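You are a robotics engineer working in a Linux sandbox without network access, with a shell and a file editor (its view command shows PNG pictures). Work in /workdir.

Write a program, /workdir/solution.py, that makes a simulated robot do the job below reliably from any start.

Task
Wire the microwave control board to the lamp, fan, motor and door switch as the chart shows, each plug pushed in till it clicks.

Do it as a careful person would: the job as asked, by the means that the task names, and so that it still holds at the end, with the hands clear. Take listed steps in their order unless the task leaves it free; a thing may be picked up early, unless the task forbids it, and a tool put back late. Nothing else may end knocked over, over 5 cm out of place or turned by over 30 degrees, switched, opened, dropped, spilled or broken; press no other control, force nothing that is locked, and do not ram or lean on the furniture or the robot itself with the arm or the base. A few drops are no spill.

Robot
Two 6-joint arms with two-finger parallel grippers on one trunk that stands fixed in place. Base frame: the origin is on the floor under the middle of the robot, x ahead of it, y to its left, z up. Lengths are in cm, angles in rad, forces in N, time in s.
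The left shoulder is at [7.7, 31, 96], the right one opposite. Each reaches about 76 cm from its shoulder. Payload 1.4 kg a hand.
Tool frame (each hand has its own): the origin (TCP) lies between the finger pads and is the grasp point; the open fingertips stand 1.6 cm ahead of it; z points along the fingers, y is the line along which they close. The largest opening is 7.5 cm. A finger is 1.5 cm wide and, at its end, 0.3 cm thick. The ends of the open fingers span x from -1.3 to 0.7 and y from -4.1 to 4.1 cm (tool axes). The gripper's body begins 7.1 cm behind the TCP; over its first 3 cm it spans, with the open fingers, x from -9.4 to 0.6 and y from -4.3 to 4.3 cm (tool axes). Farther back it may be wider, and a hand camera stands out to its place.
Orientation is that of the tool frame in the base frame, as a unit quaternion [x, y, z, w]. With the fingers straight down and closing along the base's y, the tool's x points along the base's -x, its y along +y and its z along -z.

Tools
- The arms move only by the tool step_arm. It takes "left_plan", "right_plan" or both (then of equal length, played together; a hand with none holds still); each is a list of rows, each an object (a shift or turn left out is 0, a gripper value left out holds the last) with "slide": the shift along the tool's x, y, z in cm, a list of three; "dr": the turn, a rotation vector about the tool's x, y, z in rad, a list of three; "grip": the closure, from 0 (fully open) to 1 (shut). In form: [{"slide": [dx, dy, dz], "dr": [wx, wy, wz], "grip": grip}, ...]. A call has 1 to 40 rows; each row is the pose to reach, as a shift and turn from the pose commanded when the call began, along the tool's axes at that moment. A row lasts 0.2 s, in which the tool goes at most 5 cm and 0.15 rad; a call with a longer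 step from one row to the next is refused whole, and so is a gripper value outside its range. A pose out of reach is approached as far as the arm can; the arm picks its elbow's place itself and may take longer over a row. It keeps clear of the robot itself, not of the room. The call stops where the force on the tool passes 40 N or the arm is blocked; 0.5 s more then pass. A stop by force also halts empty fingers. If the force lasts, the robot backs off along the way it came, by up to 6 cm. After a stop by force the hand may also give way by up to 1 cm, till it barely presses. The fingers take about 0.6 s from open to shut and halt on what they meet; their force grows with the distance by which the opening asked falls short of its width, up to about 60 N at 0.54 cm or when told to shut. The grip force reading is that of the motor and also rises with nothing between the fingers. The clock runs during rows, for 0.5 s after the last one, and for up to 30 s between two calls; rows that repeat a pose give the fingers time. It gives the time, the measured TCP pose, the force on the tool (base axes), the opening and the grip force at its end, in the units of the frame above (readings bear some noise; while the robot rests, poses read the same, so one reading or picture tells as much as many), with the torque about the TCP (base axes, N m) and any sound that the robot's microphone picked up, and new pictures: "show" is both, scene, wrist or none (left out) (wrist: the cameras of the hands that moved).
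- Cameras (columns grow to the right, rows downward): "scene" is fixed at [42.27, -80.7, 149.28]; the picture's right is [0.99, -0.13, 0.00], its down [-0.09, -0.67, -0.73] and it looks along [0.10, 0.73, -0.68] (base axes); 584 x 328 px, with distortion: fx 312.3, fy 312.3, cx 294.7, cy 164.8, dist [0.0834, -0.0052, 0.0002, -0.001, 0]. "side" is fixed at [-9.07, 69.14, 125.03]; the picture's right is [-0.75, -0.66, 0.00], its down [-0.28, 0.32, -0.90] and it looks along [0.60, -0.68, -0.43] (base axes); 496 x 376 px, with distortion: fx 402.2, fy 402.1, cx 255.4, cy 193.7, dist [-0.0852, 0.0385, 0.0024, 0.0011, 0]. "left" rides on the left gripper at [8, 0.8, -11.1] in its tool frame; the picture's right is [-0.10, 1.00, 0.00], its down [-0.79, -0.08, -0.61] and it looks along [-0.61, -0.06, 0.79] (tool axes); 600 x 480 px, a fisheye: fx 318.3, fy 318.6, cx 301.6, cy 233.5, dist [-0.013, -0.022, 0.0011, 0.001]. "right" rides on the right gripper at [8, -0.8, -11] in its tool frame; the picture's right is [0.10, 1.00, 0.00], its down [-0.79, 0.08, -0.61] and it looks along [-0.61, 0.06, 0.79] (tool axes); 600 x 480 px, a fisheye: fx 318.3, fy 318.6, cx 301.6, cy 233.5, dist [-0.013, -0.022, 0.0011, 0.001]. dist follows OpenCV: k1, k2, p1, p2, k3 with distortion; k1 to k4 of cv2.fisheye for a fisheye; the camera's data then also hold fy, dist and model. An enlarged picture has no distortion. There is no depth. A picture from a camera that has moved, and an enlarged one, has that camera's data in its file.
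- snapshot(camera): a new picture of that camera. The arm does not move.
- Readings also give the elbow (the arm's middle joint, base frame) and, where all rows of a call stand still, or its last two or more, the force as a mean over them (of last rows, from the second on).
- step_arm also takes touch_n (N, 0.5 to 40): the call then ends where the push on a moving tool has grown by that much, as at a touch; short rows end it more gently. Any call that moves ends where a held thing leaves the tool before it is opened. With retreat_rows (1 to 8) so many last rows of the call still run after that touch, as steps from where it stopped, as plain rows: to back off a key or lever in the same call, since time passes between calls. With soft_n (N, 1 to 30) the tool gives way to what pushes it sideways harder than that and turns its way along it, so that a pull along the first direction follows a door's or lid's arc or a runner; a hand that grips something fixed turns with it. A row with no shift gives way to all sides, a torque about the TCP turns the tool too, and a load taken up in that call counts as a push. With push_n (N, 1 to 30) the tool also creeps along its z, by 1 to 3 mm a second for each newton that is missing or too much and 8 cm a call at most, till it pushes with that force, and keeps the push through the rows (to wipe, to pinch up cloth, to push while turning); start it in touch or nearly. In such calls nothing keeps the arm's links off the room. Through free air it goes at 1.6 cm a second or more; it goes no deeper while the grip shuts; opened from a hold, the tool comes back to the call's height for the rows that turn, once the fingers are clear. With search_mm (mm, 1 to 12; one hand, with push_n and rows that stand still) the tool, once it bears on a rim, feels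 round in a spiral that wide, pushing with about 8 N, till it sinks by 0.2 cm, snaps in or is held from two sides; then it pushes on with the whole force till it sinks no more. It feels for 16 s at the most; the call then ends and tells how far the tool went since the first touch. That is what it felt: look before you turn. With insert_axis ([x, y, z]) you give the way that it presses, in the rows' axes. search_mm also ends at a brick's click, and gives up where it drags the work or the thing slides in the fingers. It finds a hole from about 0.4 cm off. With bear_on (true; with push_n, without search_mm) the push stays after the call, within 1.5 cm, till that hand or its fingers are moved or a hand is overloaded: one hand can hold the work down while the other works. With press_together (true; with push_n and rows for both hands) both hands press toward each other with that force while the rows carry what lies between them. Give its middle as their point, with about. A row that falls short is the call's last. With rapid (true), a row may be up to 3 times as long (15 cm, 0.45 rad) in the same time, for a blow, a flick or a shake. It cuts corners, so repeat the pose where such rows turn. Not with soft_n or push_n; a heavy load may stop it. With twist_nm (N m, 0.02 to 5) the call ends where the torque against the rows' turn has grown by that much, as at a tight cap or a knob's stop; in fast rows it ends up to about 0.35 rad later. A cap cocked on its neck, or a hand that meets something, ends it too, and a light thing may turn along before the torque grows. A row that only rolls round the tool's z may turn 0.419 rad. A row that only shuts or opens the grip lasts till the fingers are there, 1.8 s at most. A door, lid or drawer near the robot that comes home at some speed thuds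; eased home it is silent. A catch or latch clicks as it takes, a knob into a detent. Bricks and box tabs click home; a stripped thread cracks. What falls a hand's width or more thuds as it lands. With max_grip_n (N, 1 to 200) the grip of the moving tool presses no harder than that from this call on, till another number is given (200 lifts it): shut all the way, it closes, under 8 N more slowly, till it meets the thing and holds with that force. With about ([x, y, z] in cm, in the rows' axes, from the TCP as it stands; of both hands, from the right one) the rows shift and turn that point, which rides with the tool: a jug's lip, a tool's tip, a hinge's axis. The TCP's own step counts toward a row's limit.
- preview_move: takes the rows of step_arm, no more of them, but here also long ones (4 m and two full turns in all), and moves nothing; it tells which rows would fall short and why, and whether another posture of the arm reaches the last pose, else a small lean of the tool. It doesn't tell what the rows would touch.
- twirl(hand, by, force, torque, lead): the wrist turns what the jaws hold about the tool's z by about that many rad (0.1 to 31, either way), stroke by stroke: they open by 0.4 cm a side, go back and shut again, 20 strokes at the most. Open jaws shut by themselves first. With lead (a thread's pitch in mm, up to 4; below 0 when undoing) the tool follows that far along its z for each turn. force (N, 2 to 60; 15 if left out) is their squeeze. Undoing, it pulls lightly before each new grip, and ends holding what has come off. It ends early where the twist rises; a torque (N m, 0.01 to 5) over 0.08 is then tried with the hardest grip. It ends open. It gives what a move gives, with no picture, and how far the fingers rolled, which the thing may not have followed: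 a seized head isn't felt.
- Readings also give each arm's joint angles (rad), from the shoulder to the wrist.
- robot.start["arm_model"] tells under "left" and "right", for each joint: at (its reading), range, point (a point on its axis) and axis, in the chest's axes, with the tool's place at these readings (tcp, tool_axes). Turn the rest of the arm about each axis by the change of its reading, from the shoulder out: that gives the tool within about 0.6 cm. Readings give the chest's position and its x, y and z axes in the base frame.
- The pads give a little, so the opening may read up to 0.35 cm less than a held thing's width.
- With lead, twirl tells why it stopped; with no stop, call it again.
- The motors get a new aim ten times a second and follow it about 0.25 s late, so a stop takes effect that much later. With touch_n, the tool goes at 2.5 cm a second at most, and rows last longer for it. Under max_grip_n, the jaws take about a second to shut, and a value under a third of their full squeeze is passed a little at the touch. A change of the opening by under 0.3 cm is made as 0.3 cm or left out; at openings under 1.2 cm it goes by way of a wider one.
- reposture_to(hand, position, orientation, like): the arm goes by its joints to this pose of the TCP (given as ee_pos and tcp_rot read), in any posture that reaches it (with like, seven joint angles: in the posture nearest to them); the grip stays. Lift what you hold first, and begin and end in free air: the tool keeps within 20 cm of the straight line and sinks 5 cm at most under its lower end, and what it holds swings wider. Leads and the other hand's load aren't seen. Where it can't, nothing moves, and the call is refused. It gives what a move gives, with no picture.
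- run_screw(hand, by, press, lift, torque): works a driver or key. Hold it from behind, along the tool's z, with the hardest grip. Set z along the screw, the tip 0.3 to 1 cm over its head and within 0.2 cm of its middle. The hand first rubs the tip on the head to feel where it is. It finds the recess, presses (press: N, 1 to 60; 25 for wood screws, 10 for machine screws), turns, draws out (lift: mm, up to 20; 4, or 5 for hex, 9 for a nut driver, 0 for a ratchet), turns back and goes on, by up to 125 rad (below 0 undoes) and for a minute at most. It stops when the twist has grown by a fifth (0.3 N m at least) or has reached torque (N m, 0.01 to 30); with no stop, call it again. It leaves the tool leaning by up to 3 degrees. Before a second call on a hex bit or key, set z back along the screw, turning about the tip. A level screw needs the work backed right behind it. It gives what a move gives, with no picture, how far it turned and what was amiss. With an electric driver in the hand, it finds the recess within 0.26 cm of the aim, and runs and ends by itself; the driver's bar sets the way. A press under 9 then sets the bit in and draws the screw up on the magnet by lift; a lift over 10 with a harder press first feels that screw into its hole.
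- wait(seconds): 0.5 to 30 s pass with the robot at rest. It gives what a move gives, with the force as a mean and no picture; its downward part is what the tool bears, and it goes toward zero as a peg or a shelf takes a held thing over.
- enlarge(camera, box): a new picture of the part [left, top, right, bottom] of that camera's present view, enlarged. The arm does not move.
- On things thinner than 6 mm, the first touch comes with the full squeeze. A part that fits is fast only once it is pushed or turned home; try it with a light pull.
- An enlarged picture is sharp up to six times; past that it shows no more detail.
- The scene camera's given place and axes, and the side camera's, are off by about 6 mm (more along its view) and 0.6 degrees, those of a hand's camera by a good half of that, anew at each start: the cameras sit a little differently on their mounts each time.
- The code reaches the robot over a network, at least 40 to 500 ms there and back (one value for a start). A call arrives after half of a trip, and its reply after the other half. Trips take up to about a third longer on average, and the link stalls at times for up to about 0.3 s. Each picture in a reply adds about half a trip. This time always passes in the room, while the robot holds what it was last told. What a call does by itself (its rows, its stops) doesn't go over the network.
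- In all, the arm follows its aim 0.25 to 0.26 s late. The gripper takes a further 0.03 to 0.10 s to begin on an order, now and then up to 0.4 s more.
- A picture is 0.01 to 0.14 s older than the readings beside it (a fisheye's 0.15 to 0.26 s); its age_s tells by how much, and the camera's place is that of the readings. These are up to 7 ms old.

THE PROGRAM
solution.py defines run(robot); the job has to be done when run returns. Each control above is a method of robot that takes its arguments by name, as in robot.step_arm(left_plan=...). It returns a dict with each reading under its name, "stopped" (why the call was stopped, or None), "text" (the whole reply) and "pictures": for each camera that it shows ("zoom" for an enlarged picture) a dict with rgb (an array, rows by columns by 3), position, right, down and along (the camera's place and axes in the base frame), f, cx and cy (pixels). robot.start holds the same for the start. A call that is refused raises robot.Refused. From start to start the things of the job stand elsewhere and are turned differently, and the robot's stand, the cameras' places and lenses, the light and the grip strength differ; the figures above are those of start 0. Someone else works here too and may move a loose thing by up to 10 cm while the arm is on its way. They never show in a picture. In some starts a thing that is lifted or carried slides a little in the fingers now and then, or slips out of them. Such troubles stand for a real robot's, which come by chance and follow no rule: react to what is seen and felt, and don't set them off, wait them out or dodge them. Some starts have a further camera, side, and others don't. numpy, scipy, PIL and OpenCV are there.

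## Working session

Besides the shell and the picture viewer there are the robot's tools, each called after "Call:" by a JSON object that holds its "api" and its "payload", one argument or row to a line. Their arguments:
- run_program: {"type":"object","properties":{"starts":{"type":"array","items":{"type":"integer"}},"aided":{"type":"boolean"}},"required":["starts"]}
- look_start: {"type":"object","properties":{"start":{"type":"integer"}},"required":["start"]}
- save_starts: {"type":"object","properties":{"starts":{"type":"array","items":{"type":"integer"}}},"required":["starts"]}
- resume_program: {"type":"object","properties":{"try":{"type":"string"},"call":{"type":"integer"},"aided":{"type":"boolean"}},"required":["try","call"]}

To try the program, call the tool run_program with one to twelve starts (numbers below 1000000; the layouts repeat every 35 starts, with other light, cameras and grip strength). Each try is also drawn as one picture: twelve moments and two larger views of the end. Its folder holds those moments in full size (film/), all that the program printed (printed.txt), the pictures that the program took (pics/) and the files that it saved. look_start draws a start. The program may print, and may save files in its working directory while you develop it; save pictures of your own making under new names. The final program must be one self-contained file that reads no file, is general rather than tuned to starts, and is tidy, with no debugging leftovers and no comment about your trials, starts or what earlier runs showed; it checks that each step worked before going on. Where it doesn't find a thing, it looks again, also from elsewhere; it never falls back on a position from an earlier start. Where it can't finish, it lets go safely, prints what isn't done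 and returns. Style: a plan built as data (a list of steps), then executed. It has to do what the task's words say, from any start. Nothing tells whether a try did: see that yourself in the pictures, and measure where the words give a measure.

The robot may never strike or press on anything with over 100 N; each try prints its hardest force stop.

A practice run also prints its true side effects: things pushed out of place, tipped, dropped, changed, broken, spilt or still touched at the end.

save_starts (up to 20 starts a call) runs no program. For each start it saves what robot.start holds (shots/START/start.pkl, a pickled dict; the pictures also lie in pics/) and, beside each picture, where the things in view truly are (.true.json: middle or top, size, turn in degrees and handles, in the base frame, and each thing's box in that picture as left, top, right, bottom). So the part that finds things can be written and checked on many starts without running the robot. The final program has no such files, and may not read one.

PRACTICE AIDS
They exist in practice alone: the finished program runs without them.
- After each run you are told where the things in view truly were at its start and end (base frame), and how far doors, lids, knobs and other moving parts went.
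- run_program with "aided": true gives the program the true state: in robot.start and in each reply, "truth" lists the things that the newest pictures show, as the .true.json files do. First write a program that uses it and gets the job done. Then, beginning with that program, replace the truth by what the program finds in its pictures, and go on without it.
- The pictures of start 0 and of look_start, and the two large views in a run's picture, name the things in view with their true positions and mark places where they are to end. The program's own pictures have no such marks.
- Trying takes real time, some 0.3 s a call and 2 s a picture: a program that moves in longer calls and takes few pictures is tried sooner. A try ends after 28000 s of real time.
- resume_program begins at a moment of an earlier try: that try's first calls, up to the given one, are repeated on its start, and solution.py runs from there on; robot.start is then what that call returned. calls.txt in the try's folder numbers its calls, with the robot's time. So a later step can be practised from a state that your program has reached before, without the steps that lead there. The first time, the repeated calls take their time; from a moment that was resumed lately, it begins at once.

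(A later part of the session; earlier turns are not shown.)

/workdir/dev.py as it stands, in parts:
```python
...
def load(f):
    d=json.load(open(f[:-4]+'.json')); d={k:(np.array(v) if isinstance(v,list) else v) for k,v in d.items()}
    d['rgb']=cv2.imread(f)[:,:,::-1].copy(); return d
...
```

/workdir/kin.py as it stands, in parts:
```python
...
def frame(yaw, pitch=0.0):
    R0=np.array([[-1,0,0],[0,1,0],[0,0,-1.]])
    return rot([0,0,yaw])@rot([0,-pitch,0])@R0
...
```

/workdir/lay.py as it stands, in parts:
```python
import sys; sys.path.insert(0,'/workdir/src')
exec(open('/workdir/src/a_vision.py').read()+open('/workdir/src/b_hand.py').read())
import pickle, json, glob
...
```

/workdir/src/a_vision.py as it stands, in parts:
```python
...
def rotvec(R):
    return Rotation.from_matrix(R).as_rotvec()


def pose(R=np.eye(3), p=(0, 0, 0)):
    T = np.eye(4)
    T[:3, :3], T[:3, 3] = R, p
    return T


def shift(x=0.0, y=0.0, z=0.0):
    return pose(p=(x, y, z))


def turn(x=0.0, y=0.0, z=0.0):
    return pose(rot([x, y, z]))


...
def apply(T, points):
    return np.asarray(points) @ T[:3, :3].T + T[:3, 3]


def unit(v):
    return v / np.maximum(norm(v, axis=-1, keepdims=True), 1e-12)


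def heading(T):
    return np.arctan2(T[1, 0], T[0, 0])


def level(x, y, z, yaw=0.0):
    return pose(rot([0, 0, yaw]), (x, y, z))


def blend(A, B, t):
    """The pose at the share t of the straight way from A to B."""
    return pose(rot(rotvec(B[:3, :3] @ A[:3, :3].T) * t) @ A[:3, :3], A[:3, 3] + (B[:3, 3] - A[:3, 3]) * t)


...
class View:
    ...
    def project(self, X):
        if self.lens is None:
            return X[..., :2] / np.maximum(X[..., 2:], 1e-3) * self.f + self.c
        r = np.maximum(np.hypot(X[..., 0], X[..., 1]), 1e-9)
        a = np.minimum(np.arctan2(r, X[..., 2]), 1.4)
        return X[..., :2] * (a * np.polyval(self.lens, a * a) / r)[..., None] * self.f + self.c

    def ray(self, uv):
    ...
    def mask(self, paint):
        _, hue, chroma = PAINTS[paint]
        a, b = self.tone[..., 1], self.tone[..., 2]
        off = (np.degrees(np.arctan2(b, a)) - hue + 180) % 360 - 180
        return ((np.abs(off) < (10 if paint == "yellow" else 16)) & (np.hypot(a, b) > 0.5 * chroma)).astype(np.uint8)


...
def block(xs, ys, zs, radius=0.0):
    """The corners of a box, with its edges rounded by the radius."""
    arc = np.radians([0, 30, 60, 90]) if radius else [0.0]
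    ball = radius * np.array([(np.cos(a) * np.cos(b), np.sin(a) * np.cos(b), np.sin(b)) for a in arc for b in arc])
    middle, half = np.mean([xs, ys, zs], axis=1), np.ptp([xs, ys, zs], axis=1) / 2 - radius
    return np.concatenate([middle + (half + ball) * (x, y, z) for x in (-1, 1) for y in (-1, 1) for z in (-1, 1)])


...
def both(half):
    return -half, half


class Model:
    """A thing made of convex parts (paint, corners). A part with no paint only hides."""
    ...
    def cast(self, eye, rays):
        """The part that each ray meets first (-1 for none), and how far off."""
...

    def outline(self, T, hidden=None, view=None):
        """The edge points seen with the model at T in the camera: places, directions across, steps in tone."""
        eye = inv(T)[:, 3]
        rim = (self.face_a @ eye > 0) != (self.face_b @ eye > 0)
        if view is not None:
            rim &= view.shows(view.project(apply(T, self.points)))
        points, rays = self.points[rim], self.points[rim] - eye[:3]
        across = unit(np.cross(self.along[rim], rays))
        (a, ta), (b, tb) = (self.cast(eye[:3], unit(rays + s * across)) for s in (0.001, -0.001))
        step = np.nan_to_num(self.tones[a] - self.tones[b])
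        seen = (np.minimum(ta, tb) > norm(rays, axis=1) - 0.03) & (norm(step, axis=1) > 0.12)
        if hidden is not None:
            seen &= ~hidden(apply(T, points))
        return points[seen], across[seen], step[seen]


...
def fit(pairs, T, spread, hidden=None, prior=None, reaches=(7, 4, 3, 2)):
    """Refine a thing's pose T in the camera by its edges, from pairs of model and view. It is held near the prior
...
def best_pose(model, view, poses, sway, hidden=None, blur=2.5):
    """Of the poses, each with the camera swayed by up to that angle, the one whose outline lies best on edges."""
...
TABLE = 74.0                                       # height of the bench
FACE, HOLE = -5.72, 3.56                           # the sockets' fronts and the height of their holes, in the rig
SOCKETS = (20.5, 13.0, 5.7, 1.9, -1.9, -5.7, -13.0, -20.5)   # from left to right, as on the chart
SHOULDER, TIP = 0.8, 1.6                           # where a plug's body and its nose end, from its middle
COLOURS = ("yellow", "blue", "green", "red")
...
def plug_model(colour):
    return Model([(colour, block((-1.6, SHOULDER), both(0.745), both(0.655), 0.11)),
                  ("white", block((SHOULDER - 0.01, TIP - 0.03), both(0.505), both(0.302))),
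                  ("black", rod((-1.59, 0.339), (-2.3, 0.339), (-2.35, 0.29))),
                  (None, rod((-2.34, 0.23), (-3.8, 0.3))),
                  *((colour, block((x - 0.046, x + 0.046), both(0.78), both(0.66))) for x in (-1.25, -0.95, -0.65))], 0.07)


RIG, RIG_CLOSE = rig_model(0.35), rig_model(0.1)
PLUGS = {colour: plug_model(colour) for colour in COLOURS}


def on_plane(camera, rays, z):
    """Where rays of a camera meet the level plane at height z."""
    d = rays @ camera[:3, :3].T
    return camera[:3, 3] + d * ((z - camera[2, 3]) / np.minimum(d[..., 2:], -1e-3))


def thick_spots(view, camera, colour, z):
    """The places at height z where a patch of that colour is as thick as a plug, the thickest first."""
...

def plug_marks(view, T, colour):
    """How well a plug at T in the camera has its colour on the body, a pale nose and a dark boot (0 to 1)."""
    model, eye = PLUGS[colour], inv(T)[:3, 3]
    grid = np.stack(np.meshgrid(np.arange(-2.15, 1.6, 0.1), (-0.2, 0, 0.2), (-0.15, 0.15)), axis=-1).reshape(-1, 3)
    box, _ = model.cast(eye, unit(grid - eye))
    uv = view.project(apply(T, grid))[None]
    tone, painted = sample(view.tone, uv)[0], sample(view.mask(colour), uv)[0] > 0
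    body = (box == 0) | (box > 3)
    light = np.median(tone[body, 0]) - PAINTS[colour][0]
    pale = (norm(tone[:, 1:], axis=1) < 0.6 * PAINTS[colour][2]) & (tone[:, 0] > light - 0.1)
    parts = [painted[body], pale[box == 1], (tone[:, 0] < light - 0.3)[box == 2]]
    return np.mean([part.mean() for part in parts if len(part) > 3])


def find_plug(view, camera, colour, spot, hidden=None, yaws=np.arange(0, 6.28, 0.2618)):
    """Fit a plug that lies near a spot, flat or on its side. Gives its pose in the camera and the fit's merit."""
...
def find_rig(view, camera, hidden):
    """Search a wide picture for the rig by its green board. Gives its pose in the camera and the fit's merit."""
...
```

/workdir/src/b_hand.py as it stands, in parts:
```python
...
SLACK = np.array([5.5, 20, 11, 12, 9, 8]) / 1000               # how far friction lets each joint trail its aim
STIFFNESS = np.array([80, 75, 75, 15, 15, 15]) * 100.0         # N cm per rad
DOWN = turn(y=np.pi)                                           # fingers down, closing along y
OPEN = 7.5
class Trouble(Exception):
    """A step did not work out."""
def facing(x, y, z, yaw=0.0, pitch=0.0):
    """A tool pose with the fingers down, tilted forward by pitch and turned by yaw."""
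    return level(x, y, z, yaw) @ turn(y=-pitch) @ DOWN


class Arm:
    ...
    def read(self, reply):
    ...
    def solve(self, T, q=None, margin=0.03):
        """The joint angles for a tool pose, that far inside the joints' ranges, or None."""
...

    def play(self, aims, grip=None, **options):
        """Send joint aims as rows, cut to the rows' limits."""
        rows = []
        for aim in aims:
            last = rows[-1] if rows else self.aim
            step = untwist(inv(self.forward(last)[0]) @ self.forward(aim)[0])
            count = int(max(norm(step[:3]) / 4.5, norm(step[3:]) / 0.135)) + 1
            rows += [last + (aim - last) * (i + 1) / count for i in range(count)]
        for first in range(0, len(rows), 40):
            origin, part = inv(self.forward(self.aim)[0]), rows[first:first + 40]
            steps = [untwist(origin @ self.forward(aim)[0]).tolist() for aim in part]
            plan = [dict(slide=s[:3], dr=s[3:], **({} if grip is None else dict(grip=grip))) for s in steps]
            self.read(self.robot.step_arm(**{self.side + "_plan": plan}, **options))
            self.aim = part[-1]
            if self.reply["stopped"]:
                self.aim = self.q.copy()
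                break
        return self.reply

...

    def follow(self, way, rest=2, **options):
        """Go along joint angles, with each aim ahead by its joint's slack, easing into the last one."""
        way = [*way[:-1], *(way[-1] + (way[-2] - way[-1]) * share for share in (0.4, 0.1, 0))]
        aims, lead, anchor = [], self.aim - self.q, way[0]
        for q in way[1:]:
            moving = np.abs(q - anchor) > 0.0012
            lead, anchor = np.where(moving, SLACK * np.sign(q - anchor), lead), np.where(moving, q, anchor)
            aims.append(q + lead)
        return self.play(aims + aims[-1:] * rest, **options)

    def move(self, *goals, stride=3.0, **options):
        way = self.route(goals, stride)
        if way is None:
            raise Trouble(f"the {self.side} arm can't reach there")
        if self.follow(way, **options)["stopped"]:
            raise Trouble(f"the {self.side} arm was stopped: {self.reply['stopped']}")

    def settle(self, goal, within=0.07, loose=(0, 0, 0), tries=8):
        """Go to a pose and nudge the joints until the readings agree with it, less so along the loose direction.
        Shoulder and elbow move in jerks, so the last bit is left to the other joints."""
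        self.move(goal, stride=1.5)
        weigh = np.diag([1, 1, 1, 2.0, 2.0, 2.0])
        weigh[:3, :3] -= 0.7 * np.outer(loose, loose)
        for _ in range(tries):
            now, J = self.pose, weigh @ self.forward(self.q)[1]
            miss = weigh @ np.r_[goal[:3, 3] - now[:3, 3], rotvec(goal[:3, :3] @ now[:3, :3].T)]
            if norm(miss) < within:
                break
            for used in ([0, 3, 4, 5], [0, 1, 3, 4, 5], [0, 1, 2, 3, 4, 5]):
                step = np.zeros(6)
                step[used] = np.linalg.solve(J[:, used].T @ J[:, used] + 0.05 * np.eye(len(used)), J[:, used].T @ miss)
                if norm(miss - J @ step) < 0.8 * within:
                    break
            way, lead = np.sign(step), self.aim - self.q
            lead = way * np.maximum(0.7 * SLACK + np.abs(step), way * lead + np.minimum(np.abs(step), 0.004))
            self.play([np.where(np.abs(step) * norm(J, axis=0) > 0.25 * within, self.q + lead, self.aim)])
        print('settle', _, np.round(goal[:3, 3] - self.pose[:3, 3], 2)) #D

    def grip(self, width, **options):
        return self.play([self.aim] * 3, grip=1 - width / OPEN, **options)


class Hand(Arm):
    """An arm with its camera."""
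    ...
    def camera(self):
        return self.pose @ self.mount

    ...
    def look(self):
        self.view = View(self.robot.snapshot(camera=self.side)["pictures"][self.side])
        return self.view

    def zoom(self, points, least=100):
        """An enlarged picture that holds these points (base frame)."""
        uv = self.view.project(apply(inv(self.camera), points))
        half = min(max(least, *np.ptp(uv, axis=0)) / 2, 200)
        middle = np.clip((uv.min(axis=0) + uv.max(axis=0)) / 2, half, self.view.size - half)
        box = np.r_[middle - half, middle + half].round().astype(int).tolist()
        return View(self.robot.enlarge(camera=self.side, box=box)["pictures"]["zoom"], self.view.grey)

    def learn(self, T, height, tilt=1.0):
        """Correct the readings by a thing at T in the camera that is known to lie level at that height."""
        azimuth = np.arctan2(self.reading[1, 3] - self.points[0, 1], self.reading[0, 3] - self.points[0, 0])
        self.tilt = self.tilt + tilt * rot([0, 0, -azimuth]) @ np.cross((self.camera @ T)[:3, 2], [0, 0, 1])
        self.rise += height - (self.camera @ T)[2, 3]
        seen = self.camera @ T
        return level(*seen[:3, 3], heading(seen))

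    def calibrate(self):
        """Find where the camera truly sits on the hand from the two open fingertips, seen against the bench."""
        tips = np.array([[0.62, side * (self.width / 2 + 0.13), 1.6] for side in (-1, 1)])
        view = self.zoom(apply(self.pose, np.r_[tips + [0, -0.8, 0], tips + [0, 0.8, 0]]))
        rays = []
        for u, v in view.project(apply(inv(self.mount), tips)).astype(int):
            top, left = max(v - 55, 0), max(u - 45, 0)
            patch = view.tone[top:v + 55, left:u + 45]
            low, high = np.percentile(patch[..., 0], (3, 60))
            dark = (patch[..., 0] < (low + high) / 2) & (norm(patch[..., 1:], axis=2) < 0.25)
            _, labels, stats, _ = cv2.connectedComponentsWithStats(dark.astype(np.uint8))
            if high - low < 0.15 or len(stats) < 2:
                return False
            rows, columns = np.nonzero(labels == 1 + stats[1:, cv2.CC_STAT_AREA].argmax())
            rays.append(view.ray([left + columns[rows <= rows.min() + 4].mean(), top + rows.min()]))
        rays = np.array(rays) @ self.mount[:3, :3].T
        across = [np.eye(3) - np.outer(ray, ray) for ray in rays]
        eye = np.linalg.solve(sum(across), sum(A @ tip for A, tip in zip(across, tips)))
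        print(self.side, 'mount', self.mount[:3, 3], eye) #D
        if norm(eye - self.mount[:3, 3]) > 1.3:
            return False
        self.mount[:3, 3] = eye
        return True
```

View /workdir/m.png

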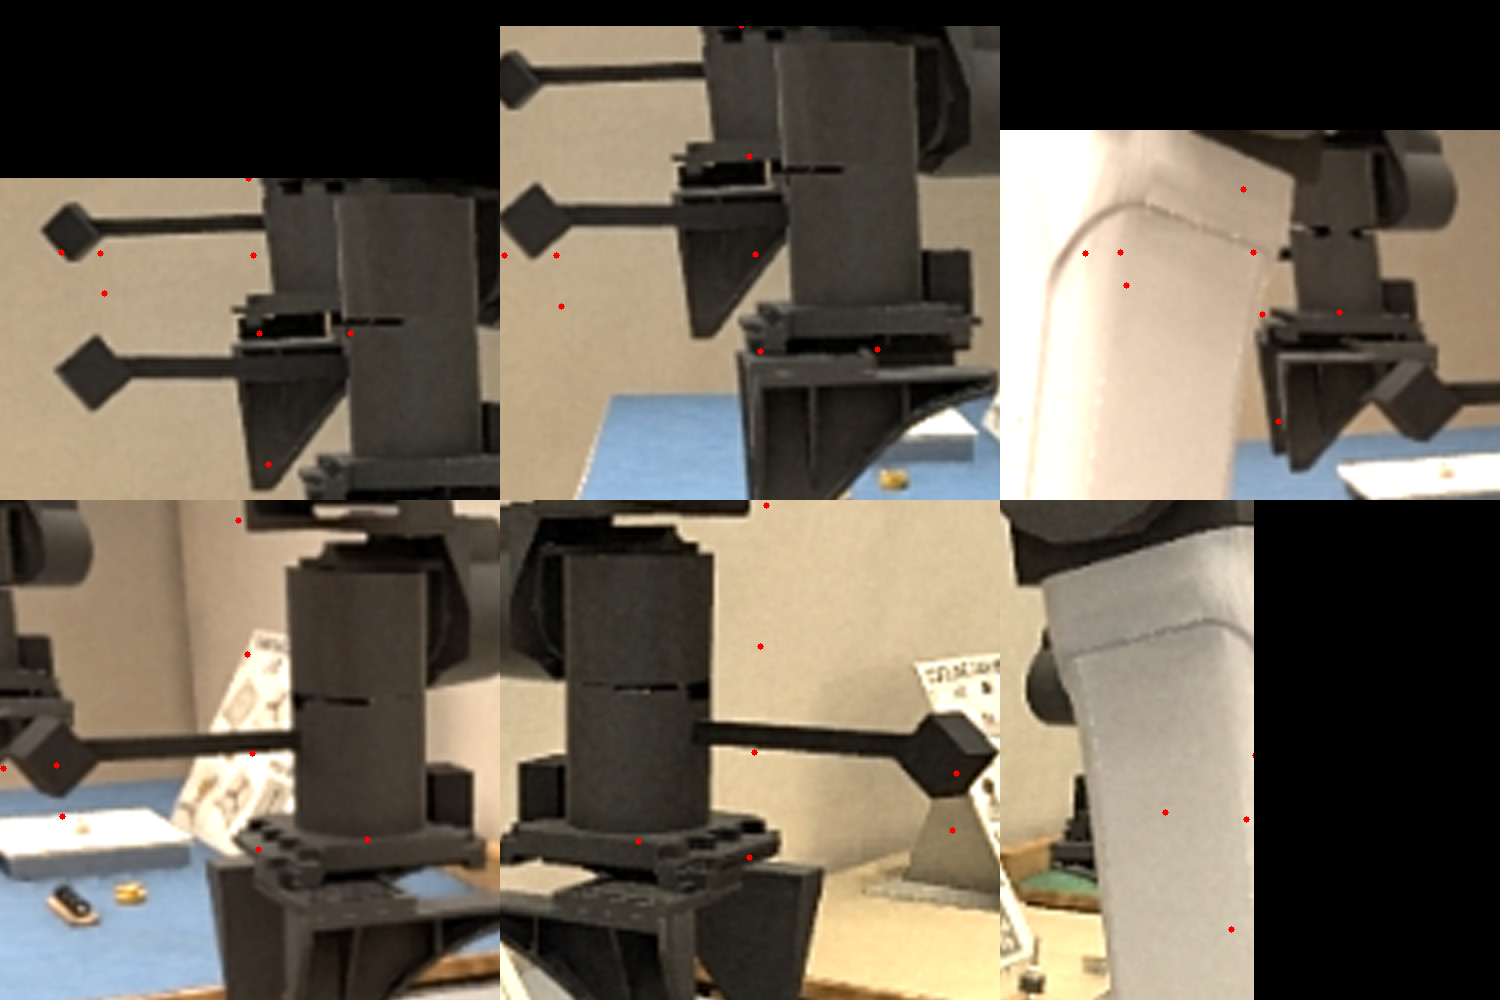

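```bash
cd /workdir
python3 - <<'E'
import re
s=open('src/a_vision.py').read()
s=s.replace('''    def outline(self, T, hidden=None, view=None):''','''    def distance(self, points):
        """How far points lie outside the thing, at least."""
        return np.maximum.reduceat(points @ self.planes[:, :3].T + self.planes[:, 3], self.first, axis=1).min(axis=1)

    def covers(self, T, X):
        """Which points in the camera's frame lie behind the thing, with the thing at T."""
        back = inv(T)
        return self.cast(back[:3, 3], unit(X @ back[:3, :3].T))[1] < norm(X, axis=1)

    def outline(self, T, hidden=None, view=None):''')
s=s.replace('''def plug_marks(view, T, colour):''','''def thin_stretches(places):
    """From the places of a lead's pixels, level poses along its straight stretches, about a centimetre apart."""
    places = places[np.unique(np.round(places * 12), axis=0, return_index=True)[1]]
    stretches = []
    for seed in places[np.unique(np.round(places), axis=0, return_index=True)[1]]:
        near = places[norm(places - seed, axis=1) < 1.5]
        if len(near) > 12:
            sizes, axes = np.linalg.eigh(np.cov(near.T))
            if sizes[2] > 0.65 ** 2 and sizes[1] < 0.27 ** 2:
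                stretches.append(level(*near.mean(axis=0), np.arctan(axes[1, 2] / (axes[0, 2] + 1e-9))))
    return stretches


def plug_marks(view, T, colour):''')
s=s.replace('''def blend(A, B, t):''','''def upright(T):
    return level(*T[:3, 3], heading(T))


def apart(A, B):
    return norm(A[:3, 3] - B[:3, 3])


def blend(A, B, t):''')
open('src/a_vision.py','w').write(s)
s=open('src/b_hand.py').read()
s=s.replace('''        seen = self.camera @ T
        return level(*seen[:3, 3], heading(seen))
''','''        return upright(self.camera @ T)
''')
s=s.replace('''        print('settle', _, np.round(goal[:3, 3] - self.pose[:3, 3], 2)) #D
''','''        self.nudges = _ #D
''')
s=s.replace('''    def grip(self, width, **options):
        return self.play([self.aim] * 3, grip=1 - width / OPEN, **options)
''','''    def push(self, q, forces):
        """From the joint angles q, set the aims so far off that the soft joints press with these forces in turn."""
        leads = np.array(forces) @ self.forward(q)[1][:3] / STIFFNESS
        return self.play(q + leads + 0.8 * np.clip(1.5 * leads, -SLACK, SLACK))

    def grip(self, width):
        return self.play([self.aim] * 3, width)
''')
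s=s.replace('''    def play(self, aims, grip=None, **options):
        """Send joint aims as rows, cut to the rows' limits."""
        rows = []''','''    def play(self, aims, width=None):
        """Send joint aims as rows, cut to the rows' limits, with the fingers going to that opening."""
        rows, grip = [], {} if width is None else dict(grip=1 - width / OPEN)''')
s=s.replace('''**({} if grip is None else dict(grip=grip))) for s in steps]''','''**grip) for s in steps]''')
s=s.replace('''{self.side + "_plan": plan}, **options))''','''{self.side + "_plan": plan}))''')
s=s.replace('''    def follow(self, way, rest=2, **options):''','''    def follow(self, way, width=None):''')
s=s.replace('''        return self.play(aims + aims[-1:] * rest, **options)''','''        return self.play(aims + aims[-1:] * 2, width)''')
s=s.replace('''    def move(self, *goals, stride=3.0, **options):''','''    def move(self, *goals, stride=3.0, width=None):''')
s=s.replace('''        if self.follow(way, **options)["stopped"]:
            raise Trouble(f"the {self.side} arm was stopped: {self.reply['stopped']}")
''','''        if self.follow(way, width)["stopped"]:
            raise Trouble(f"the {self.side} arm was stopped: {self.reply['stopped']}")
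        if len(way) > 5: log('   lag', self.side, ((way[-1] - self.q) * 1000).round().astype(int)) #D
''')
s=s.replace("        print(self.side, 'mount', self.mount[:3, 3], eye) #D","        log(self.side, 'mount', self.mount[:3, 3], eye) #D")
open('src/b_hand.py','w').write(s)
E
cat > src/c_job.py <<'E'


# ---------------------------------------------------------------- looking

LYING = TABLE + 0.655                              # height of the middle of a plug on the bench
HOME = 0.75                                        # how deep a plug's nose goes into its socket
RIG_LOOKOUTS = ((40, 12, 93, 0, 0.45), (42, 4, 98, 0, 0.35), (38, 20, 97, -0.3, 0.4), (36, 8, 90, 0, 0.5))
LOOKOUTS = ((44, 34, 97, 0, 0.35), (36, 24, 95, 0, 0), (50, 44, 95, 0.1, 0.5), (38, 4, 95, 0, 0.1),
            (52, 24, 95, -0.1, 0.3), (36, 48, 95, 0, 0))


def around(plug, margin=0.0):
    """The corners of a box round a plug."""
    return apply(plug, block((-2.9 - margin, 2.3 + margin), both(1.5 + margin), both(1)))


class Bench:
    """What the hand at work has seen of the rig and the harnesses."""

    def __init__(self, robot):
        self.hands = {side: Hand(robot, side) for side in ("left", "right")}
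        self.hand = None                           # the hand at work
        self.rig = None
        self.colour = None                         # of the harness being worked on
        self.held = None                           # the pose of its plug in the tool frame
        self.seated = {}                           # the colour in each wired socket
        self.spots = np.zeros((0, 3))              # where loose plugs of any colour lie

    def mouth(self, socket):
        """The pose of a plug whose nose just touches that socket."""
        return self.rig @ shift(FACE - TIP, SOCKETS[socket], HOLE)

    def hidden(self, X):
        """Which points in the camera's frame lie behind the gripper or behind a held or seated plug."""
        plugs = [inv(self.hand.camera) @ self.mouth(socket) @ shift(HOME) for socket in self.seated]
        plugs += [] if self.held is None else [inv(self.hand.mount) @ self.held]
        return np.any([self.hand.hidden(X), *(PLUG_HULL.covers(T, X) for T in plugs)], axis=0)

    def in_the_open(self, places):
        """Which places are on the bench, with nothing known between them and the camera."""
        back = inv(self.hand.camera)
        X = apply(back, places)
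        return ((places[:, 0] > 26) & (places[:, 0] < 82) & (np.abs(places[:, 1]) < 66)
                & ~self.hidden(X) & ~RIG.covers(back @ self.rig, X))

    def see_rig(self):
        """Take a picture and find the rig in it afresh. Tells whether it was seen."""
        hand, found = self.hand, (None, 0.0)
        view = hand.look()
        if self.rig is not None:
            T = best_pose(RIG, view, [inv(hand.camera) @ self.rig], 0.08, self.hidden)[0]
            found = fit([(RIG, view)], T, (2, 2, 2, 0.1, 0.1, 0.1), self.hidden, reaches=(7, 5, 4, 3, 2))
        first = found[1] #D
        if found[1] < 0.6:
            found = max(found, find_rig(view, hand.camera, self.hidden), key=lambda item: item[1])
        if found[1] < 0.45 or (hand.camera @ found[0])[2, 2] < 0.98:
            log('  no rig', round(first, 2), round(found[1], 2)) #D
            return False
        self.rig = hand.learn(found[0], TABLE)
        log('  rig', flat(self.rig), round(first, 2), round(found[1], 2), np.degrees(hand.tilt[:2]), round(hand.rise, 2)) #D
        return True

    def spots_of(self, colour):
        spots = np.reshape(thick_spots(self.hand.view, self.hand.camera, colour, LYING), (-1, 3))
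        return spots[self.in_the_open(spots)]

    def see_plugs(self):
        """The poses of the harness's plugs that lie on the bench in the newest picture."""
        hand, plugs = self.hand, []
        self.spots = np.concatenate([self.spots_of(colour) for colour in COLOURS])
        for spot in self.spots_of(self.colour)[:4]:
            view = hand.zoom(around(level(*spot)))
            T, merit = find_plug(view, hand.camera, self.colour, spot, hand.hidden)
            log('  spot', spot, round(merit, 2), show(hand.camera @ T) if merit else '') #D
            if merit > 0.5:
                seen = hand.camera @ T
                plug = level(*on_plane(hand.camera, unit(T[:3, 3]), LYING), heading(seen))
                if all(apart(plug, other) > 1.2 for other in plugs):
                    plugs.append(plug if abs(seen[2, 2]) > 0.7 else plug @ turn(x=np.pi / 2))
            if len(plugs) == 2 - list(self.seated.values()).count(self.colour):
                break
        return plugs

    def see_lead(self, view, colour):
        """The places on the bench of the pixels of that colour."""
        v, u = np.nonzero(view.mask(colour))
        places = on_plane(self.hand.camera, view.ray(np.c_[u, v][::1 + len(u) // 8000]), TABLE + 0.2)
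        return places[self.in_the_open(places)]

    def see_plug(self, plug, sway, spread, view=None):
        """Find a plug near that pose in an enlarged picture. Gives its pose in the camera, or None."""
        hand, model = self.hand, PLUGS[self.colour]
        view = view or hand.zoom(around(plug, 10 * sway - 0.2))
        T = best_pose(model, view, [inv(hand.camera) @ plug], sway, hand.hidden, 8)[0]
        T, merit = fit([(model, view)], T, spread, hand.hidden)
        self.merit = round(merit, 2); dbg(view, [(model, T)], 'plug', hand.hidden) if merit < 0.7 else 0 #D
        return T if merit > 0.5 else None

    def see_held(self, view=None):
        """Find how the plug lies in the fingers now."""
        hand = self.hand
        T = self.see_plug(hand.pose @ self.held, 0.03, (0.3, 0.3, 0.3, 0.02, 0.05, 0.02), view)
        if T is None or not 1.0 < hand.width < 1.75:
            raise Trouble("the plug is not well between the fingers")
        self.held = hand.mount @ T

    def see_nose(self, socket, wide=False):
        """The pose of the held plug against the socket's mouth, from one enlarged picture of both."""
        hand = self.hand
        if wide and not self.see_rig():
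            raise Trouble("the rig is out of sight")
        view = hand.zoom(np.r_[around(hand.pose @ self.held), apply(self.mouth(socket), [[3, -2, 1], [3, 2, 1]])])
        self.see_held(view)
        T = inv(hand.camera) @ self.rig
        if wide:
            T, merit = fit([(RIG, hand.view), (RIG_CLOSE, view)], T, (2, 2, 2, 0.1, 0.1, 0.1), self.hidden, reaches=(3, 2, 2))
        else:
            T = best_pose(RIG_CLOSE, view, [T], 0.04, self.hidden, 6)[0]
            T, merit = fit([(RIG_CLOSE, view)], T, (0.3, 0.3, 0.3, 0.002, 0.002, 0.002), self.hidden)
            if merit < 0.45:
                return self.see_nose(socket, True)
        dbg(view, [(RIG_CLOSE, T), (PLUGS[self.colour], inv(hand.mount) @ self.held)], 'sock', self.hidden) #D
        self.rig = hand.learn(T, TABLE)
        log('  nose', show(inv(self.mouth(socket)) @ hand.pose @ self.held), round(merit, 2), self.merit, 'held', show(hold(self.pitch) @ self.held)[[0, 2, 4]], 'rig', flat(self.rig), truth(self, socket)) #D
        return inv(self.mouth(socket)) @ hand.pose @ self.held


# ---------------------------------------------------------------- handling

PITCHES = (0.44, 0.52, 0.6, 0.68)                  # forward tilts of the fingers, the best first
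CARRY = HOLE + 2.7                                 # a plug is carried this high over the bench
GAPE = 3.2                                         # the opening with which the fingers come down round a plug
PARK = (28, 45, 97, 0, 0)


def hold(pitch):
    """The tool's pose in the frame of a plug, with the fingertips on the ribs of its body."""
    return shift(-0.85, 0, -0.3) @ turn(y=-pitch) @ DOWN @ shift(-0.65, 0, -1.6)


def pinch(pitch):
    """The tool's pose in the frame of a stretch of lead, with the fingertips on the bench."""
    return shift(0.85, 0, 0.1) @ hold(pitch)


def hand_balls(sign):
    """The fingers and the camera as balls (x, y, z, radius) in the tool frame."""
    finger = ((0.25, 0.15, 1.2, 0.4), (0, 0.3, 0, 0.6), (-1, 0.3, 0, 0.5), (-0.3, 0.7, -2.5, 1.1), (-3, 0.7, -2.5, 1),
              (-1, 1.2, -5, 1.7), (-5, 1.2, -5, 1.7))
    return np.array([(x, side * (GAPE / 2 + y), z, r) for side in (-1, 1) for x, y, z, r in finger]
                    + [(8.8, 0.9 * sign, -12.1, 2.3), (5, 0, -12.1, 1)])


class Wiring(Bench):
    """The steps of the job."""

    def use(self, hand):
        if self.hand not in (None, hand):
            self.park()
        self.hand = hand

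    def go(self, x, y, z, yaw, pitch):
        """Take the open hand to a place on its own side, well above the bench."""
        hand = self.hand
        rise = [shift(z=86 - hand.pose[2, 3]) @ hand.pose] if hand.pose[2, 3] < 85 else []
        hand.move(*rise, facing(x, y * hand.sign, z, yaw * hand.sign, pitch), stride=4.0, width=OPEN)

    def park(self):
        self.go(*PARK)

    def prepare(self, side):
        """Calibrate a hand's camera on its fingertips and its readings on the rig."""
        self.use(self.hands[side])
        for y in (14, 24, 6):
            self.go(34, y, 85, 0, 0)
            self.hand.look()
            if self.hand.calibrate():
                break
        for lookout in RIG_LOOKOUTS:
            self.go(*lookout)
            if self.see_rig():
                return
        raise Trouble(f"the {side} hand doesn't find the rig")

    # -------- choosing

    def reaches(self, hand, tool):
        q = hand.solve(tool, margin=0.1)
        return q is not None and q[2] > 0.5

    def clear(self, hand, tool, own=None):
        """Whether the hand at this pose keeps off the rig and off all plugs but its own."""
        balls = hand_balls(hand.sign)
        centres, radii = apply(tool, balls[:, :3]), balls[:, 3]
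        plugs = [spot for spot in self.spots if own is None or norm(spot - own[:3, 3]) > 1.4]
        plugs += [(self.mouth(socket) @ shift(x))[:3, 3] for socket in self.seated for x in (0, -2)]
        return ((RIG.distance(apply(inv(self.rig), centres)) - radii).min() > 0.4
                and all((norm(centres - plug, axis=1) - radii).min() > 0.9 for plug in plugs))

    def hands_for(self, thing):
        return sorted(self.hands.values(), key=lambda hand: -hand.sign * thing[1, 3])

    def grasp_for(self, plug, socket=None, pitches=PITCHES):
        """A hand and a pitch with which a plug can be picked up, and also put into the socket; or None."""
        for pitch in pitches:
            for hand in self.hands_for(plug):
                tool = upright(plug) @ hold(pitch)
                if (self.clear(hand, tool, plug) and self.reaches(hand, tool)
                        and (socket is None or self.reaches(hand, self.mouth(socket) @ shift(1.5) @ hold(pitch)))):
                    return hand, pitch
        return None

    def pinch_for(self, stretches, plug):
        """A hand, a pose on the lead near the plug and a pitch with which the lead can be pinched; or None."""
        options = [(abs(apart(stretch, plug @ shift(-6))) + 8 * abs(yaw) + 10 * pitch, stretch @ turn(z=yaw), pitch)
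                   for stretch in stretches for yaw in (0, -0.3, 0.3, -0.6, 0.6) for pitch in (0.3, *PITCHES)]
        for _, place, pitch in sorted(options, key=lambda option: option[0]):
            hand = self.hands_for(place)[0]
            if self.clear(hand, place @ pinch(pitch)) and self.reaches(hand, shift(1) @ place @ pinch(pitch)):
                return hand, place, pitch
        return None

    def free_place(self, plug, socket, tail):
        """A clear place on the bench, with room for that much lead behind it, to which the hand at work can bring
        a plug and from which it can be put into the socket."""
        others = [self.see_lead(self.hand.view, colour)[::5] for colour in COLOURS if colour != self.colour]
        others = np.concatenate([*others, [[0, 0, 0]]])
        anchors = [self.mouth(k) for k, colour in self.seated.items() if colour == self.colour]
        options = []
        for x in np.arange(35 + tail, 60, 2.0):
            for y in np.arange(-50, 51, 2.0):
                place = level(x, y, LYING, heading(self.rig))
                line = apply(place, [[along, 0, 0] for along in np.linspace(2, -tail, 6)])
                if RIG.distance(apply(inv(self.rig), line)).min() > 4 and all(apart(place, a) < 24 for a in anchors):
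                    room = norm(others[:, None] - line[:3], axis=2).min()
                    options.append((apart(place, plug) + apart(place, self.mouth(socket)) - 4 * min(room, 4), place))
        for _, place in sorted(options, key=lambda option: option[0]):
            if self.reaches(self.hand, place @ hold(0.44)) and self.grasp_for(place @ shift(2), socket, PITCHES[:2]):
                return place
        raise Trouble("there is no free place for the plug")

    # -------- moving plugs

    def survey(self, side):
        """Look for the harness's loose plugs from one place after another."""
        other = "right" if side == "left" else "left"
        for name, lookout in [(side, lookout) for lookout in LOOKOUTS] + [(other, lookout) for lookout in LOOKOUTS]:
            self.use(self.hands[name])
            self.go(*lookout)
            self.see_rig()
            plugs = self.see_plugs()
            if plugs:
                return plugs
        raise Trouble(f"no loose {self.colour} plug is in sight")

    def pick(self, plug, pitch):
        """Come down on a plug by sight, take it and see how it lies in the fingers."""
        hand, roll = self.hand, inv(upright(plug)) @ plug
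        self.pitch = pitch #D
        hand.move(shift(z=9) @ upright(plug) @ hold(pitch), width=GAPE)
        for up, sway in ((4, 0.1), (1.2, 0.05), (0, 0.04), (0, 0.04), (0, 0.04)):
            hand.settle(shift(z=up) @ upright(plug) @ hold(pitch), 0.3 if up else 0.12)
            T = self.see_plug(plug, sway, (1, 1, 1, 0.03, 0.03, 0.1))
            if T is None:
                raise Trouble("the plug isn't where it was")
            plug = hand.learn(T, plug[2, 3], 0) @ roll
            miss = hold(pitch) @ inv(hand.pose) @ upright(plug)
            log('  down', up, flat(plug), 'miss', show(miss), self.merit, hand.nudges) #D
            if not up and (np.abs(miss[:3, 3]) < (0.25, 0.4, 0.17)).all():
                break
        hand.grip(0)
        self.held = inv(hand.pose) @ plug
        hand.move(shift(z=2) @ hand.pose)
        self.see_held()
        log('  held', show(hold(pitch) @ self.held), hand.width, self.merit) #D

    def detour(self, start, end):
        """Level poses, at the height of the end, that lead from start to end round the rig's corner."""
        a, b = inv(self.rig) @ start, inv(self.rig) @ end
        out = np.sign(a[1, 3]) * max(abs(a[1, 3]), 30)
        corners = [(9, out)] if a[0, 3] > 9 and abs(a[1, 3]) < 30 else []
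        if a[0, 3] > FACE - 3 and abs(b[1, 3]) < 27:
            corners += [(FACE - 5, out)]
        return [self.rig @ shift(x, y, b[2, 3]) for x, y in corners] + [end]

    def carry(self, goal):
        """Take the held plug round the rig to a pose."""
        hand = self.hand
        start = hand.pose @ self.held
        lifted = shift(z=goal[2, 3] - start[2, 3]) @ start
        hand.move(*(plug @ inv(self.held) for plug in [lifted, *self.detour(lifted, goal)]))
        self.see_held()

    def let_go(self):
        hand = self.hand
        hand.play([hand.q] * 2)
        hand.grip(2.6)
        self.held = None
        hand.move(shift(z=5) @ hand.pose, stride=1.5)

    def lay(self, place):
        """Put the held plug down."""
        self.carry(shift(z=CARRY - 0.655) @ place)
        self.hand.settle(place @ inv(self.held), 0.2)
        self.let_go()

    def drag(self, plug, socket):
        """Pinch the lead near a plug that can't be picked up, and draw the plug to a better place."""
        hand = self.hand
        view = hand.zoom(around(plug @ shift(-5), 6))
        choice = self.pinch_for(thin_stretches(self.see_lead(view, self.colour)), plug)
        if choice is None:
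            raise Trouble(f"the {self.colour} harness is out of reach")
        hand, place, pitch = choice
        tail = min(apart(place, plug), 14)
        goal = self.free_place(plug, socket, tail)
        log('  drag', hand.side, flat(place), pitch, 'to', flat(goal), round(tail, 1)) #D
        self.use(hand)
        hand.move(shift(z=9) @ place @ pinch(pitch), width=2.4)
        for up in (3.5, 1.2):
            hand.settle(shift(z=up) @ place @ pinch(pitch), 0.25)
            stretches = thin_stretches(self.see_lead(hand.zoom(around(place, 1)), self.colour))
            nearest = min(stretches, key=lambda stretch: apart(stretch, place), default=None)
            if nearest is None or apart(nearest, place) > 2:
                raise Trouble("the lead isn't where it was")
            place = level(*(nearest @ shift((inv(nearest) @ place)[0, 3]))[:3, 3], heading(place))
            log('  lead', up, flat(place)) #D
        hand.move(shift(z=-0.7) @ place @ pinch(pitch), stride=0.7)
        hand.grip(0)
        log('  pinched', hand.width, show(inv(place @ pinch(pitch)) @ hand.pose), hand.force) #D
        lifted = shift(z=1.5) @ place
        way = self.detour(lifted, shift(z=1.05) @ goal @ shift(6 - tail)) + [shift(z=1.05) @ goal @ shift(-tail)]
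        hand.move(*(stretch @ pinch(pitch) for stretch in [lifted, *way]), stride=1.5)
        log('  dragged', hand.width, show(inv(way[-1] @ pinch(pitch)) @ hand.pose), hand.force); hand.look() #D
        self.let_go()

    # -------- plugging in

    def press_home(self, socket, q):
        """Push the plug in by short, ever firmer pulses till it clicks; bearing down keeps the rig from sliding."""
        hand, axis = self.hand, self.rig[:3, 0]
        for forward, down in ((17, 0), (25, 8), (27, 12), (30, 16), (33, 20), (36, 24), (39, 26)):
            force = forward * axis - (0, 0, down)
            reply = hand.push(q, [0.6 * force, force, force, 0.6 * force, 6 * axis])
            log('  pulse', forward, down, reply['stopped'] or '', heard(reply), show(inv(self.mouth(socket)) @ hand.pose @ self.held)) #D
            if clicked(reply):
                return True
            nose, q = self.see_nose(socket)[:3, 3], hand.q
            if nose[0] < 0.25 and np.abs(nose[1:]).max() > 0.2:
                return False
        return nose[0] > HOME - 0.2

    def insert(self, socket):
        """Set the nose on the socket again and again till it is seen to stand in the hole, then push it home."""
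        hand, offset = self.hand, np.array([0, -0.1])
        self.carry(self.mouth(socket) @ shift(-4.5, 0, CARRY - HOLE))
        self.see_nose(socket, True)
        for gap in (1.5, 0.5):
            hand.settle(self.mouth(socket) @ shift(-gap, *offset) @ inv(self.held), 0.2 * gap, self.rig[:3, 0])
            self.see_nose(socket, gap > 1)
        for _ in range(14):
            axis = self.rig[:3, 0]
            hand.settle(self.mouth(socket) @ shift(-0.15, *offset) @ inv(self.held), 0.06, axis)
            q = hand.q
            log(' peck', offset, hand.nudges, (inv(self.mouth(socket)) @ hand.pose @ self.held)[:3, 3]) #D
            hand.push(q, [force * axis for force in (1, 1, 1, 2, 2, 2, 4, 4)])
            nose = self.see_nose(socket)[:3, 3]
            if (np.abs(nose[1:]).max() < 0.1 or nose[0] > 0.2) and self.press_home(socket, q):
                self.see_nose(socket) #D
                self.seated[socket] = self.colour
                return self.let_go()
            hand.push(q, [2 * axis, 0 * axis])
            hand.move(self.mouth(socket) @ shift(-0.5, *offset) @ inv(self.held), stride=0.3)
            offset = np.clip(offset - 0.4 * nose[1:], -0.5, 0.5)
        raise Trouble("the plug doesn't go in")

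    def recover(self):
        """Put down what the hand holds and raise it."""
        hand = self.hand
        if self.held is not None and hand.width > 0.9:
            plug = hand.pose @ self.held @ shift(-3)
            hand.move(plug @ inv(self.held), level(*plug[:2, 3], LYING + 0.2, heading(plug)) @ inv(self.held), stride=1.5)
        if hand.pose[2, 3] < 84:
            self.let_go()
        self.held = None

    def connect(self, colour, socket, side):
        """Put a loose plug of that colour into that socket, first moving it to where a hand can do so."""
        self.colour = colour
        for _ in range(8):
            try:
                plugs = sorted(self.survey(side), key=lambda plug: apart(plug, self.mouth(socket)))
                ready = [(plug, self.grasp_for(plug, socket)) for plug in plugs if plug[2, 2] > 0.5]
                ready = [(plug, *grasp) for plug, grasp in ready if grasp]
                loose = [(plug, *grasp) for plug in plugs if (grasp := self.grasp_for(plug))]
                if ready or loose:
                    plug, hand, pitch = min(ready or loose, key=lambda option: option[2])
                    log(' take', hand.side, flat(plug), pitch, 'ready' if ready else 'to move') #D
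                    place = None if ready else self.free_place(plug, socket, 3)
                    self.use(hand)
                    self.pick(plug, pitch)
                    if ready:
                        return self.insert(socket)
                    self.lay(place)
                else:
                    self.drag(plugs[0], socket)
            except Trouble as trouble:
                print(f"{colour} plug: {trouble}; trying again")
                self.recover()
        raise Trouble(f"the {colour} plug is not in")


def clicked(reply):
    return any(line.startswith("heard") and ("snap" in line or "click" in line) for line in reply["text"].splitlines())
E
cat > src/d_plan.py <<'E'


# ---------------------------------------------------------------- the plan

# Each harness of the chart: its colour, the side on which it lies, the part's socket and the board's socket.
CHART = (("yellow", "left", 0, 3), ("blue", "left", 1, 4), ("green", "right", 7, 5), ("red", "right", 6, 2))


def make_plan():
    steps = [("prepare", dict(side=side)) for side in ("right", "left")]
    for colour, side, *sockets in CHART:
        steps += [("connect", dict(colour=colour, socket=socket, side=side)) for socket in sockets]
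    return steps + [("park", {})]


def run(robot):
    job = Wiring(robot)
    for name, arguments in make_plan():
        try:
            getattr(job, name)(**arguments)
        except Trouble as trouble:
            print("not done:", trouble)
E
cat > dbg.py <<'E'


# ================= debug harness
import pickle, time, os, builtins, traceback
np.set_printoptions(suppress=True, precision=2, linewidth=200, legacy='1.25')
LOG = open('log.txt', 'w'); CALLS = [0]; ROBOT = [None]
def log(*a): LOG.write(f'{CALLS[0]:4d} ' + ' '.join(map(str, a)) + '\n'); LOG.flush()
def print(*a): log('!!', *a); builtins.print(*[str(x)[:90] for x in a])
def show(T): return np.r_[T[:3, 3], np.degrees(rotvec(T[:3, :3])).round(1)]
def flat(T): return np.r_[T[:2, 3], np.degrees(heading(T)).round(1)]
def heard(r): return ' '.join(l for l in r['text'].splitlines() if l.startswith('heard'))
def dbg(view, items, tag, hidden=None):
    im = view.rgb[:, :, ::-1].copy()
    for k, (model, T) in enumerate(items):
        for u in view.project(apply(T, model.outline(T, hidden if k == 0 else None, view)[0])):
            cv2.circle(im, tuple(np.round(u).astype(int)), 1, (255, 0, 255) if k == 0 else (255, 255, 0), -1)
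    cv2.imwrite(f'd{CALLS[0]:03d}_{tag}.jpg', im)
def truth(job, socket):
    t = ROBOT[0].last.get('truth')
    if not t: return ''
    t = t['things'] if isinstance(t, dict) else t
    rig = [e for e in t if 'rig' in e['name']]
    if not rig: return ''
    R = level(*rig[0]['centre'][:2], 74, np.radians(rig[0]['yaw'] + 90))
    pl = [apply(inv(R), e['centre']) - [FACE - TIP, SOCKETS[socket], HOLE] for e in t if e['name'] == job.colour + ' harness plug']
    return f"TRUE {flat(R)} {min(pl, key=norm) if pl else ''}"
class Spy:
    def __init__(s, robot): s.robot, s.start, s.Refused, s.last = robot, robot.start, robot.Refused, robot.start
    def __getattr__(s, name):
        def call(**kw):
            s.last = r = getattr(s.robot, name)(**kw); CALLS[0] += 1
            if r.get('stopped') or (heard(r) and 'snap' not in heard(r)): log('** ', name, r.get('stopped'), heard(r))
            if name in ('snapshot', 'enlarge') and JOB[0] is not None:
                j = JOB[0]; h = j.hand
                SHOTS[CALLS[0]] = dict(side=h.side, camera=h.camera, mount=h.mount.copy(), width=h.width, rig=j.rig, held=j.held, seated=dict(j.seated), colour=j.colour, grey=h.view.grey)
            return r
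        return call
JOB = [None]; SHOTS = {}
def save(job, tag):
    robot = job.hands['left'].robot
    state = {k: v for k, v in job.__dict__.items() if k not in ('hands', 'hand', 'robot')}
    hands = {s: {k: v for k, v in h.__dict__.items() if k not in ('robot', 'reply', 'view')} for s, h in job.hands.items()}
    pickle.dump((state, hands, job.hand and job.hand.side), open(f'state_{CALLS[0]:03d}_{tag}.pkl', 'wb'))
def restore(robot, path):
    state, hands, side = pickle.load(open(path, 'rb'))
    job = Wiring.__new__(Wiring); job.__dict__.update(state); job.hands = {}
    for s, d in hands.items():
        h = job.hands[s] = Hand.__new__(Hand); h.__dict__.update(d); h.robot = robot
    job.hand = job.hands.get(side); job.robot = robot
    for h in job.hands.values(): h.look()
    return job
_connect, _init = Wiring.connect, Wiring.__init__
def connect(self, *a, **k):
    log('==== connect', a or k, round(ROBOT[0].last.get('time_s', 0)), 'cpu', round(time.process_time())); save(self, 'connect')
    try: return _connect(self, *a, **k)
    finally: pickle.dump(SHOTS, open('shots.pkl', 'wb'))
def init(self, robot): _init(self, robot); JOB[0] = self
Wiring.connect, Wiring.__init__ = connect, init
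_run = run
def run(robot):
    ROBOT[0] = Spy(robot)
    try: (globals().get('experiment') or _run)(ROBOT[0])
    except Exception: log(traceback.format_exc()); raise
    finally:
        pickle.dump(SHOTS, open('shots.pkl', 'wb'))
        log('END', JOB[0] and JOB[0].seated, round(ROBOT[0].last.get('time_s', 0)), 'cpu', round(time.process_time()))
        builtins.print('seated', JOB[0] and sorted(JOB[0].seated), 'calls', CALLS[0])
E
cat > build.sh <<'E'
#!/bin/bash
# build.sh            -> a b c d + dbg.py
# build.sh final      -> without debug lines
# build.sh FILE       -> a b c d + dbg.py + FILE (defines experiment(robot))
cd /workdir
if [ "$1" = final ]; then cat src/[a-d]_*.py | grep -v '#D$' > solution.py
else cat src/[a-d]_*.py dbg.py $1 > solution.py; fi
python3 -c "import ast;ast.parse(open('/workdir/solution.py').read())" && wc -l solution.py
E
python3 - <<'E'
s=open('/workdir/src/a_vision.py').read()
s=s.replace('''PLUGS = {colour: plug_model(colour) for colour in COLOURS}
''','''PLUGS = {colour: plug_model(colour) for colour in COLOURS}
PLUG_HULL = Model([("black", block((-1.7, SHOULDER + 0.05), both(0.83), both(0.72))),
                   ("black", block((-4, TIP), both(0.55), both(0.35)))], 1.0)
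''')
open('/workdir/src/a_vision.py','w').write(s)
E
cat > x1.py <<'E'
def experiment(robot):
    job=Wiring(robot)
    job.prepare('left')
    job.connect('yellow',0,'left'); job.connect('yellow',3,'left'); job.park()
E
./build.sh x1.py
```

```text
1144 solution.py
```

Call:
{"api": "run_program", "payload": {
  "starts": [0],
  "aided": true
}}

```text
start 0: the program crashed; ended at 2072 s after 1751 calls; force stops 0; side effects: none; picture: runs/019_start0/film.png
truly, at the start (base frame, cm): yellow harness lead middle [43.0, 30.6, 74.2]; yellow harness plug middle [53.7, 29.7, 74.6], turned -108.0 degrees; yellow harness plug middle [52.2, 25.2, 74.6], turned -108.0 degrees; blue harness lead middle [48.6, 43.8, 74.2]; blue harness plug middle [59.3, 43.0, 74.6], turned -108.0 degrees; blue harness plug middle [57.8, 38.4, 74.6], turned -108.0 degrees; red harness lead middle [58.8, -46.8, 74.2]; red harness plug middle [67.5, -40.5, 74.6], turned -67.0 degrees; red harness plug middle [69.4, -44.9, 74.6], turned -67.0 degrees; green harness lead middle [46.0, -31.3, 74.2]; green harness plug middle [56.8, -30.5, 74.6], turned -99.0 degrees; green harness plug middle [56.0, -35.3, 74.6], turned -99.0 degrees
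truly, at the end (base frame, cm): yellow harness lead middle [42.9, 24.9, 74.2]; yellow harness plug middle [53.6, 29.7, 74.6], turned -81.0 degrees; yellow harness plug middle [52.7, 19.5, 74.6], turned -105.0 degrees; blue harness lead middle [48.6, 43.8, 74.2]; blue harness plug middle [59.3, 43.0, 74.6], turned -108.0 degrees; blue harness plug middle [57.8, 38.4, 74.6], turned -108.0 degrees; red harness lead middle [58.8, -46.8, 74.2]; red harness plug middle [67.5, -40.5, 74.6], turned -67.0 degrees; red harness plug middle [69.4, -44.9, 74.6], turned -67.0 degrees; green harness lead middle [46.0, -31.3, 74.2]; green harness plug middle [56.8, -30.5, 74.6], turned -99.0 degrees; green harness plug middle [56.0, -35.3, 74.6], turned -99.0 degrees; test rig middle [55.8, -3.6, 77.6], turned -108.0 degrees; wiring chart middle [81.4, -3.6, 87.3], turned -79.0 degrees
yellow plug: the plug doesn't go in; trying again
yellow plug: the plug doesn't go in; trying again
yellow plug: the plug doesn't go in; trying again
yellow plug: the plug doesn't go in; trying again
yellow plug: the plug doesn't go in; trying again
yellow plug: the plug doesn't go in; trying again
yellow plug: the plug doesn't go in; trying again
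yellow plug: the plug doesn't go in; trying again
seated [] calls 1751
Traceback (most recent call last):
  File "solution.py", line 1135, in run
    try: (globals().get('experiment') or _run)(ROBOT[0])
         ~~~~~~~~~~~~~~~~~~~~~~~~~~~~~~~~~~~~~^^^^^^^^^^
  File "solution.py", line 1144, in experiment
    job.connect('yellow',0,'left'); job.connect('yellow',3,'left'); job.park()
    ~~~~~~~~~~~^^^^^^^^^^^^^^^^^^^
  File "solution.py", line 1128, in connect
    try: return _connect(self, *a, **k)
                ~~~~~~~~^^^^^^^^^^^^^^^
  File "solution.py", line 1047, in connect
    raise Trouble(f"the {colour} plug is not in")
<run_path>.Trouble: the yellow plug is not in
```

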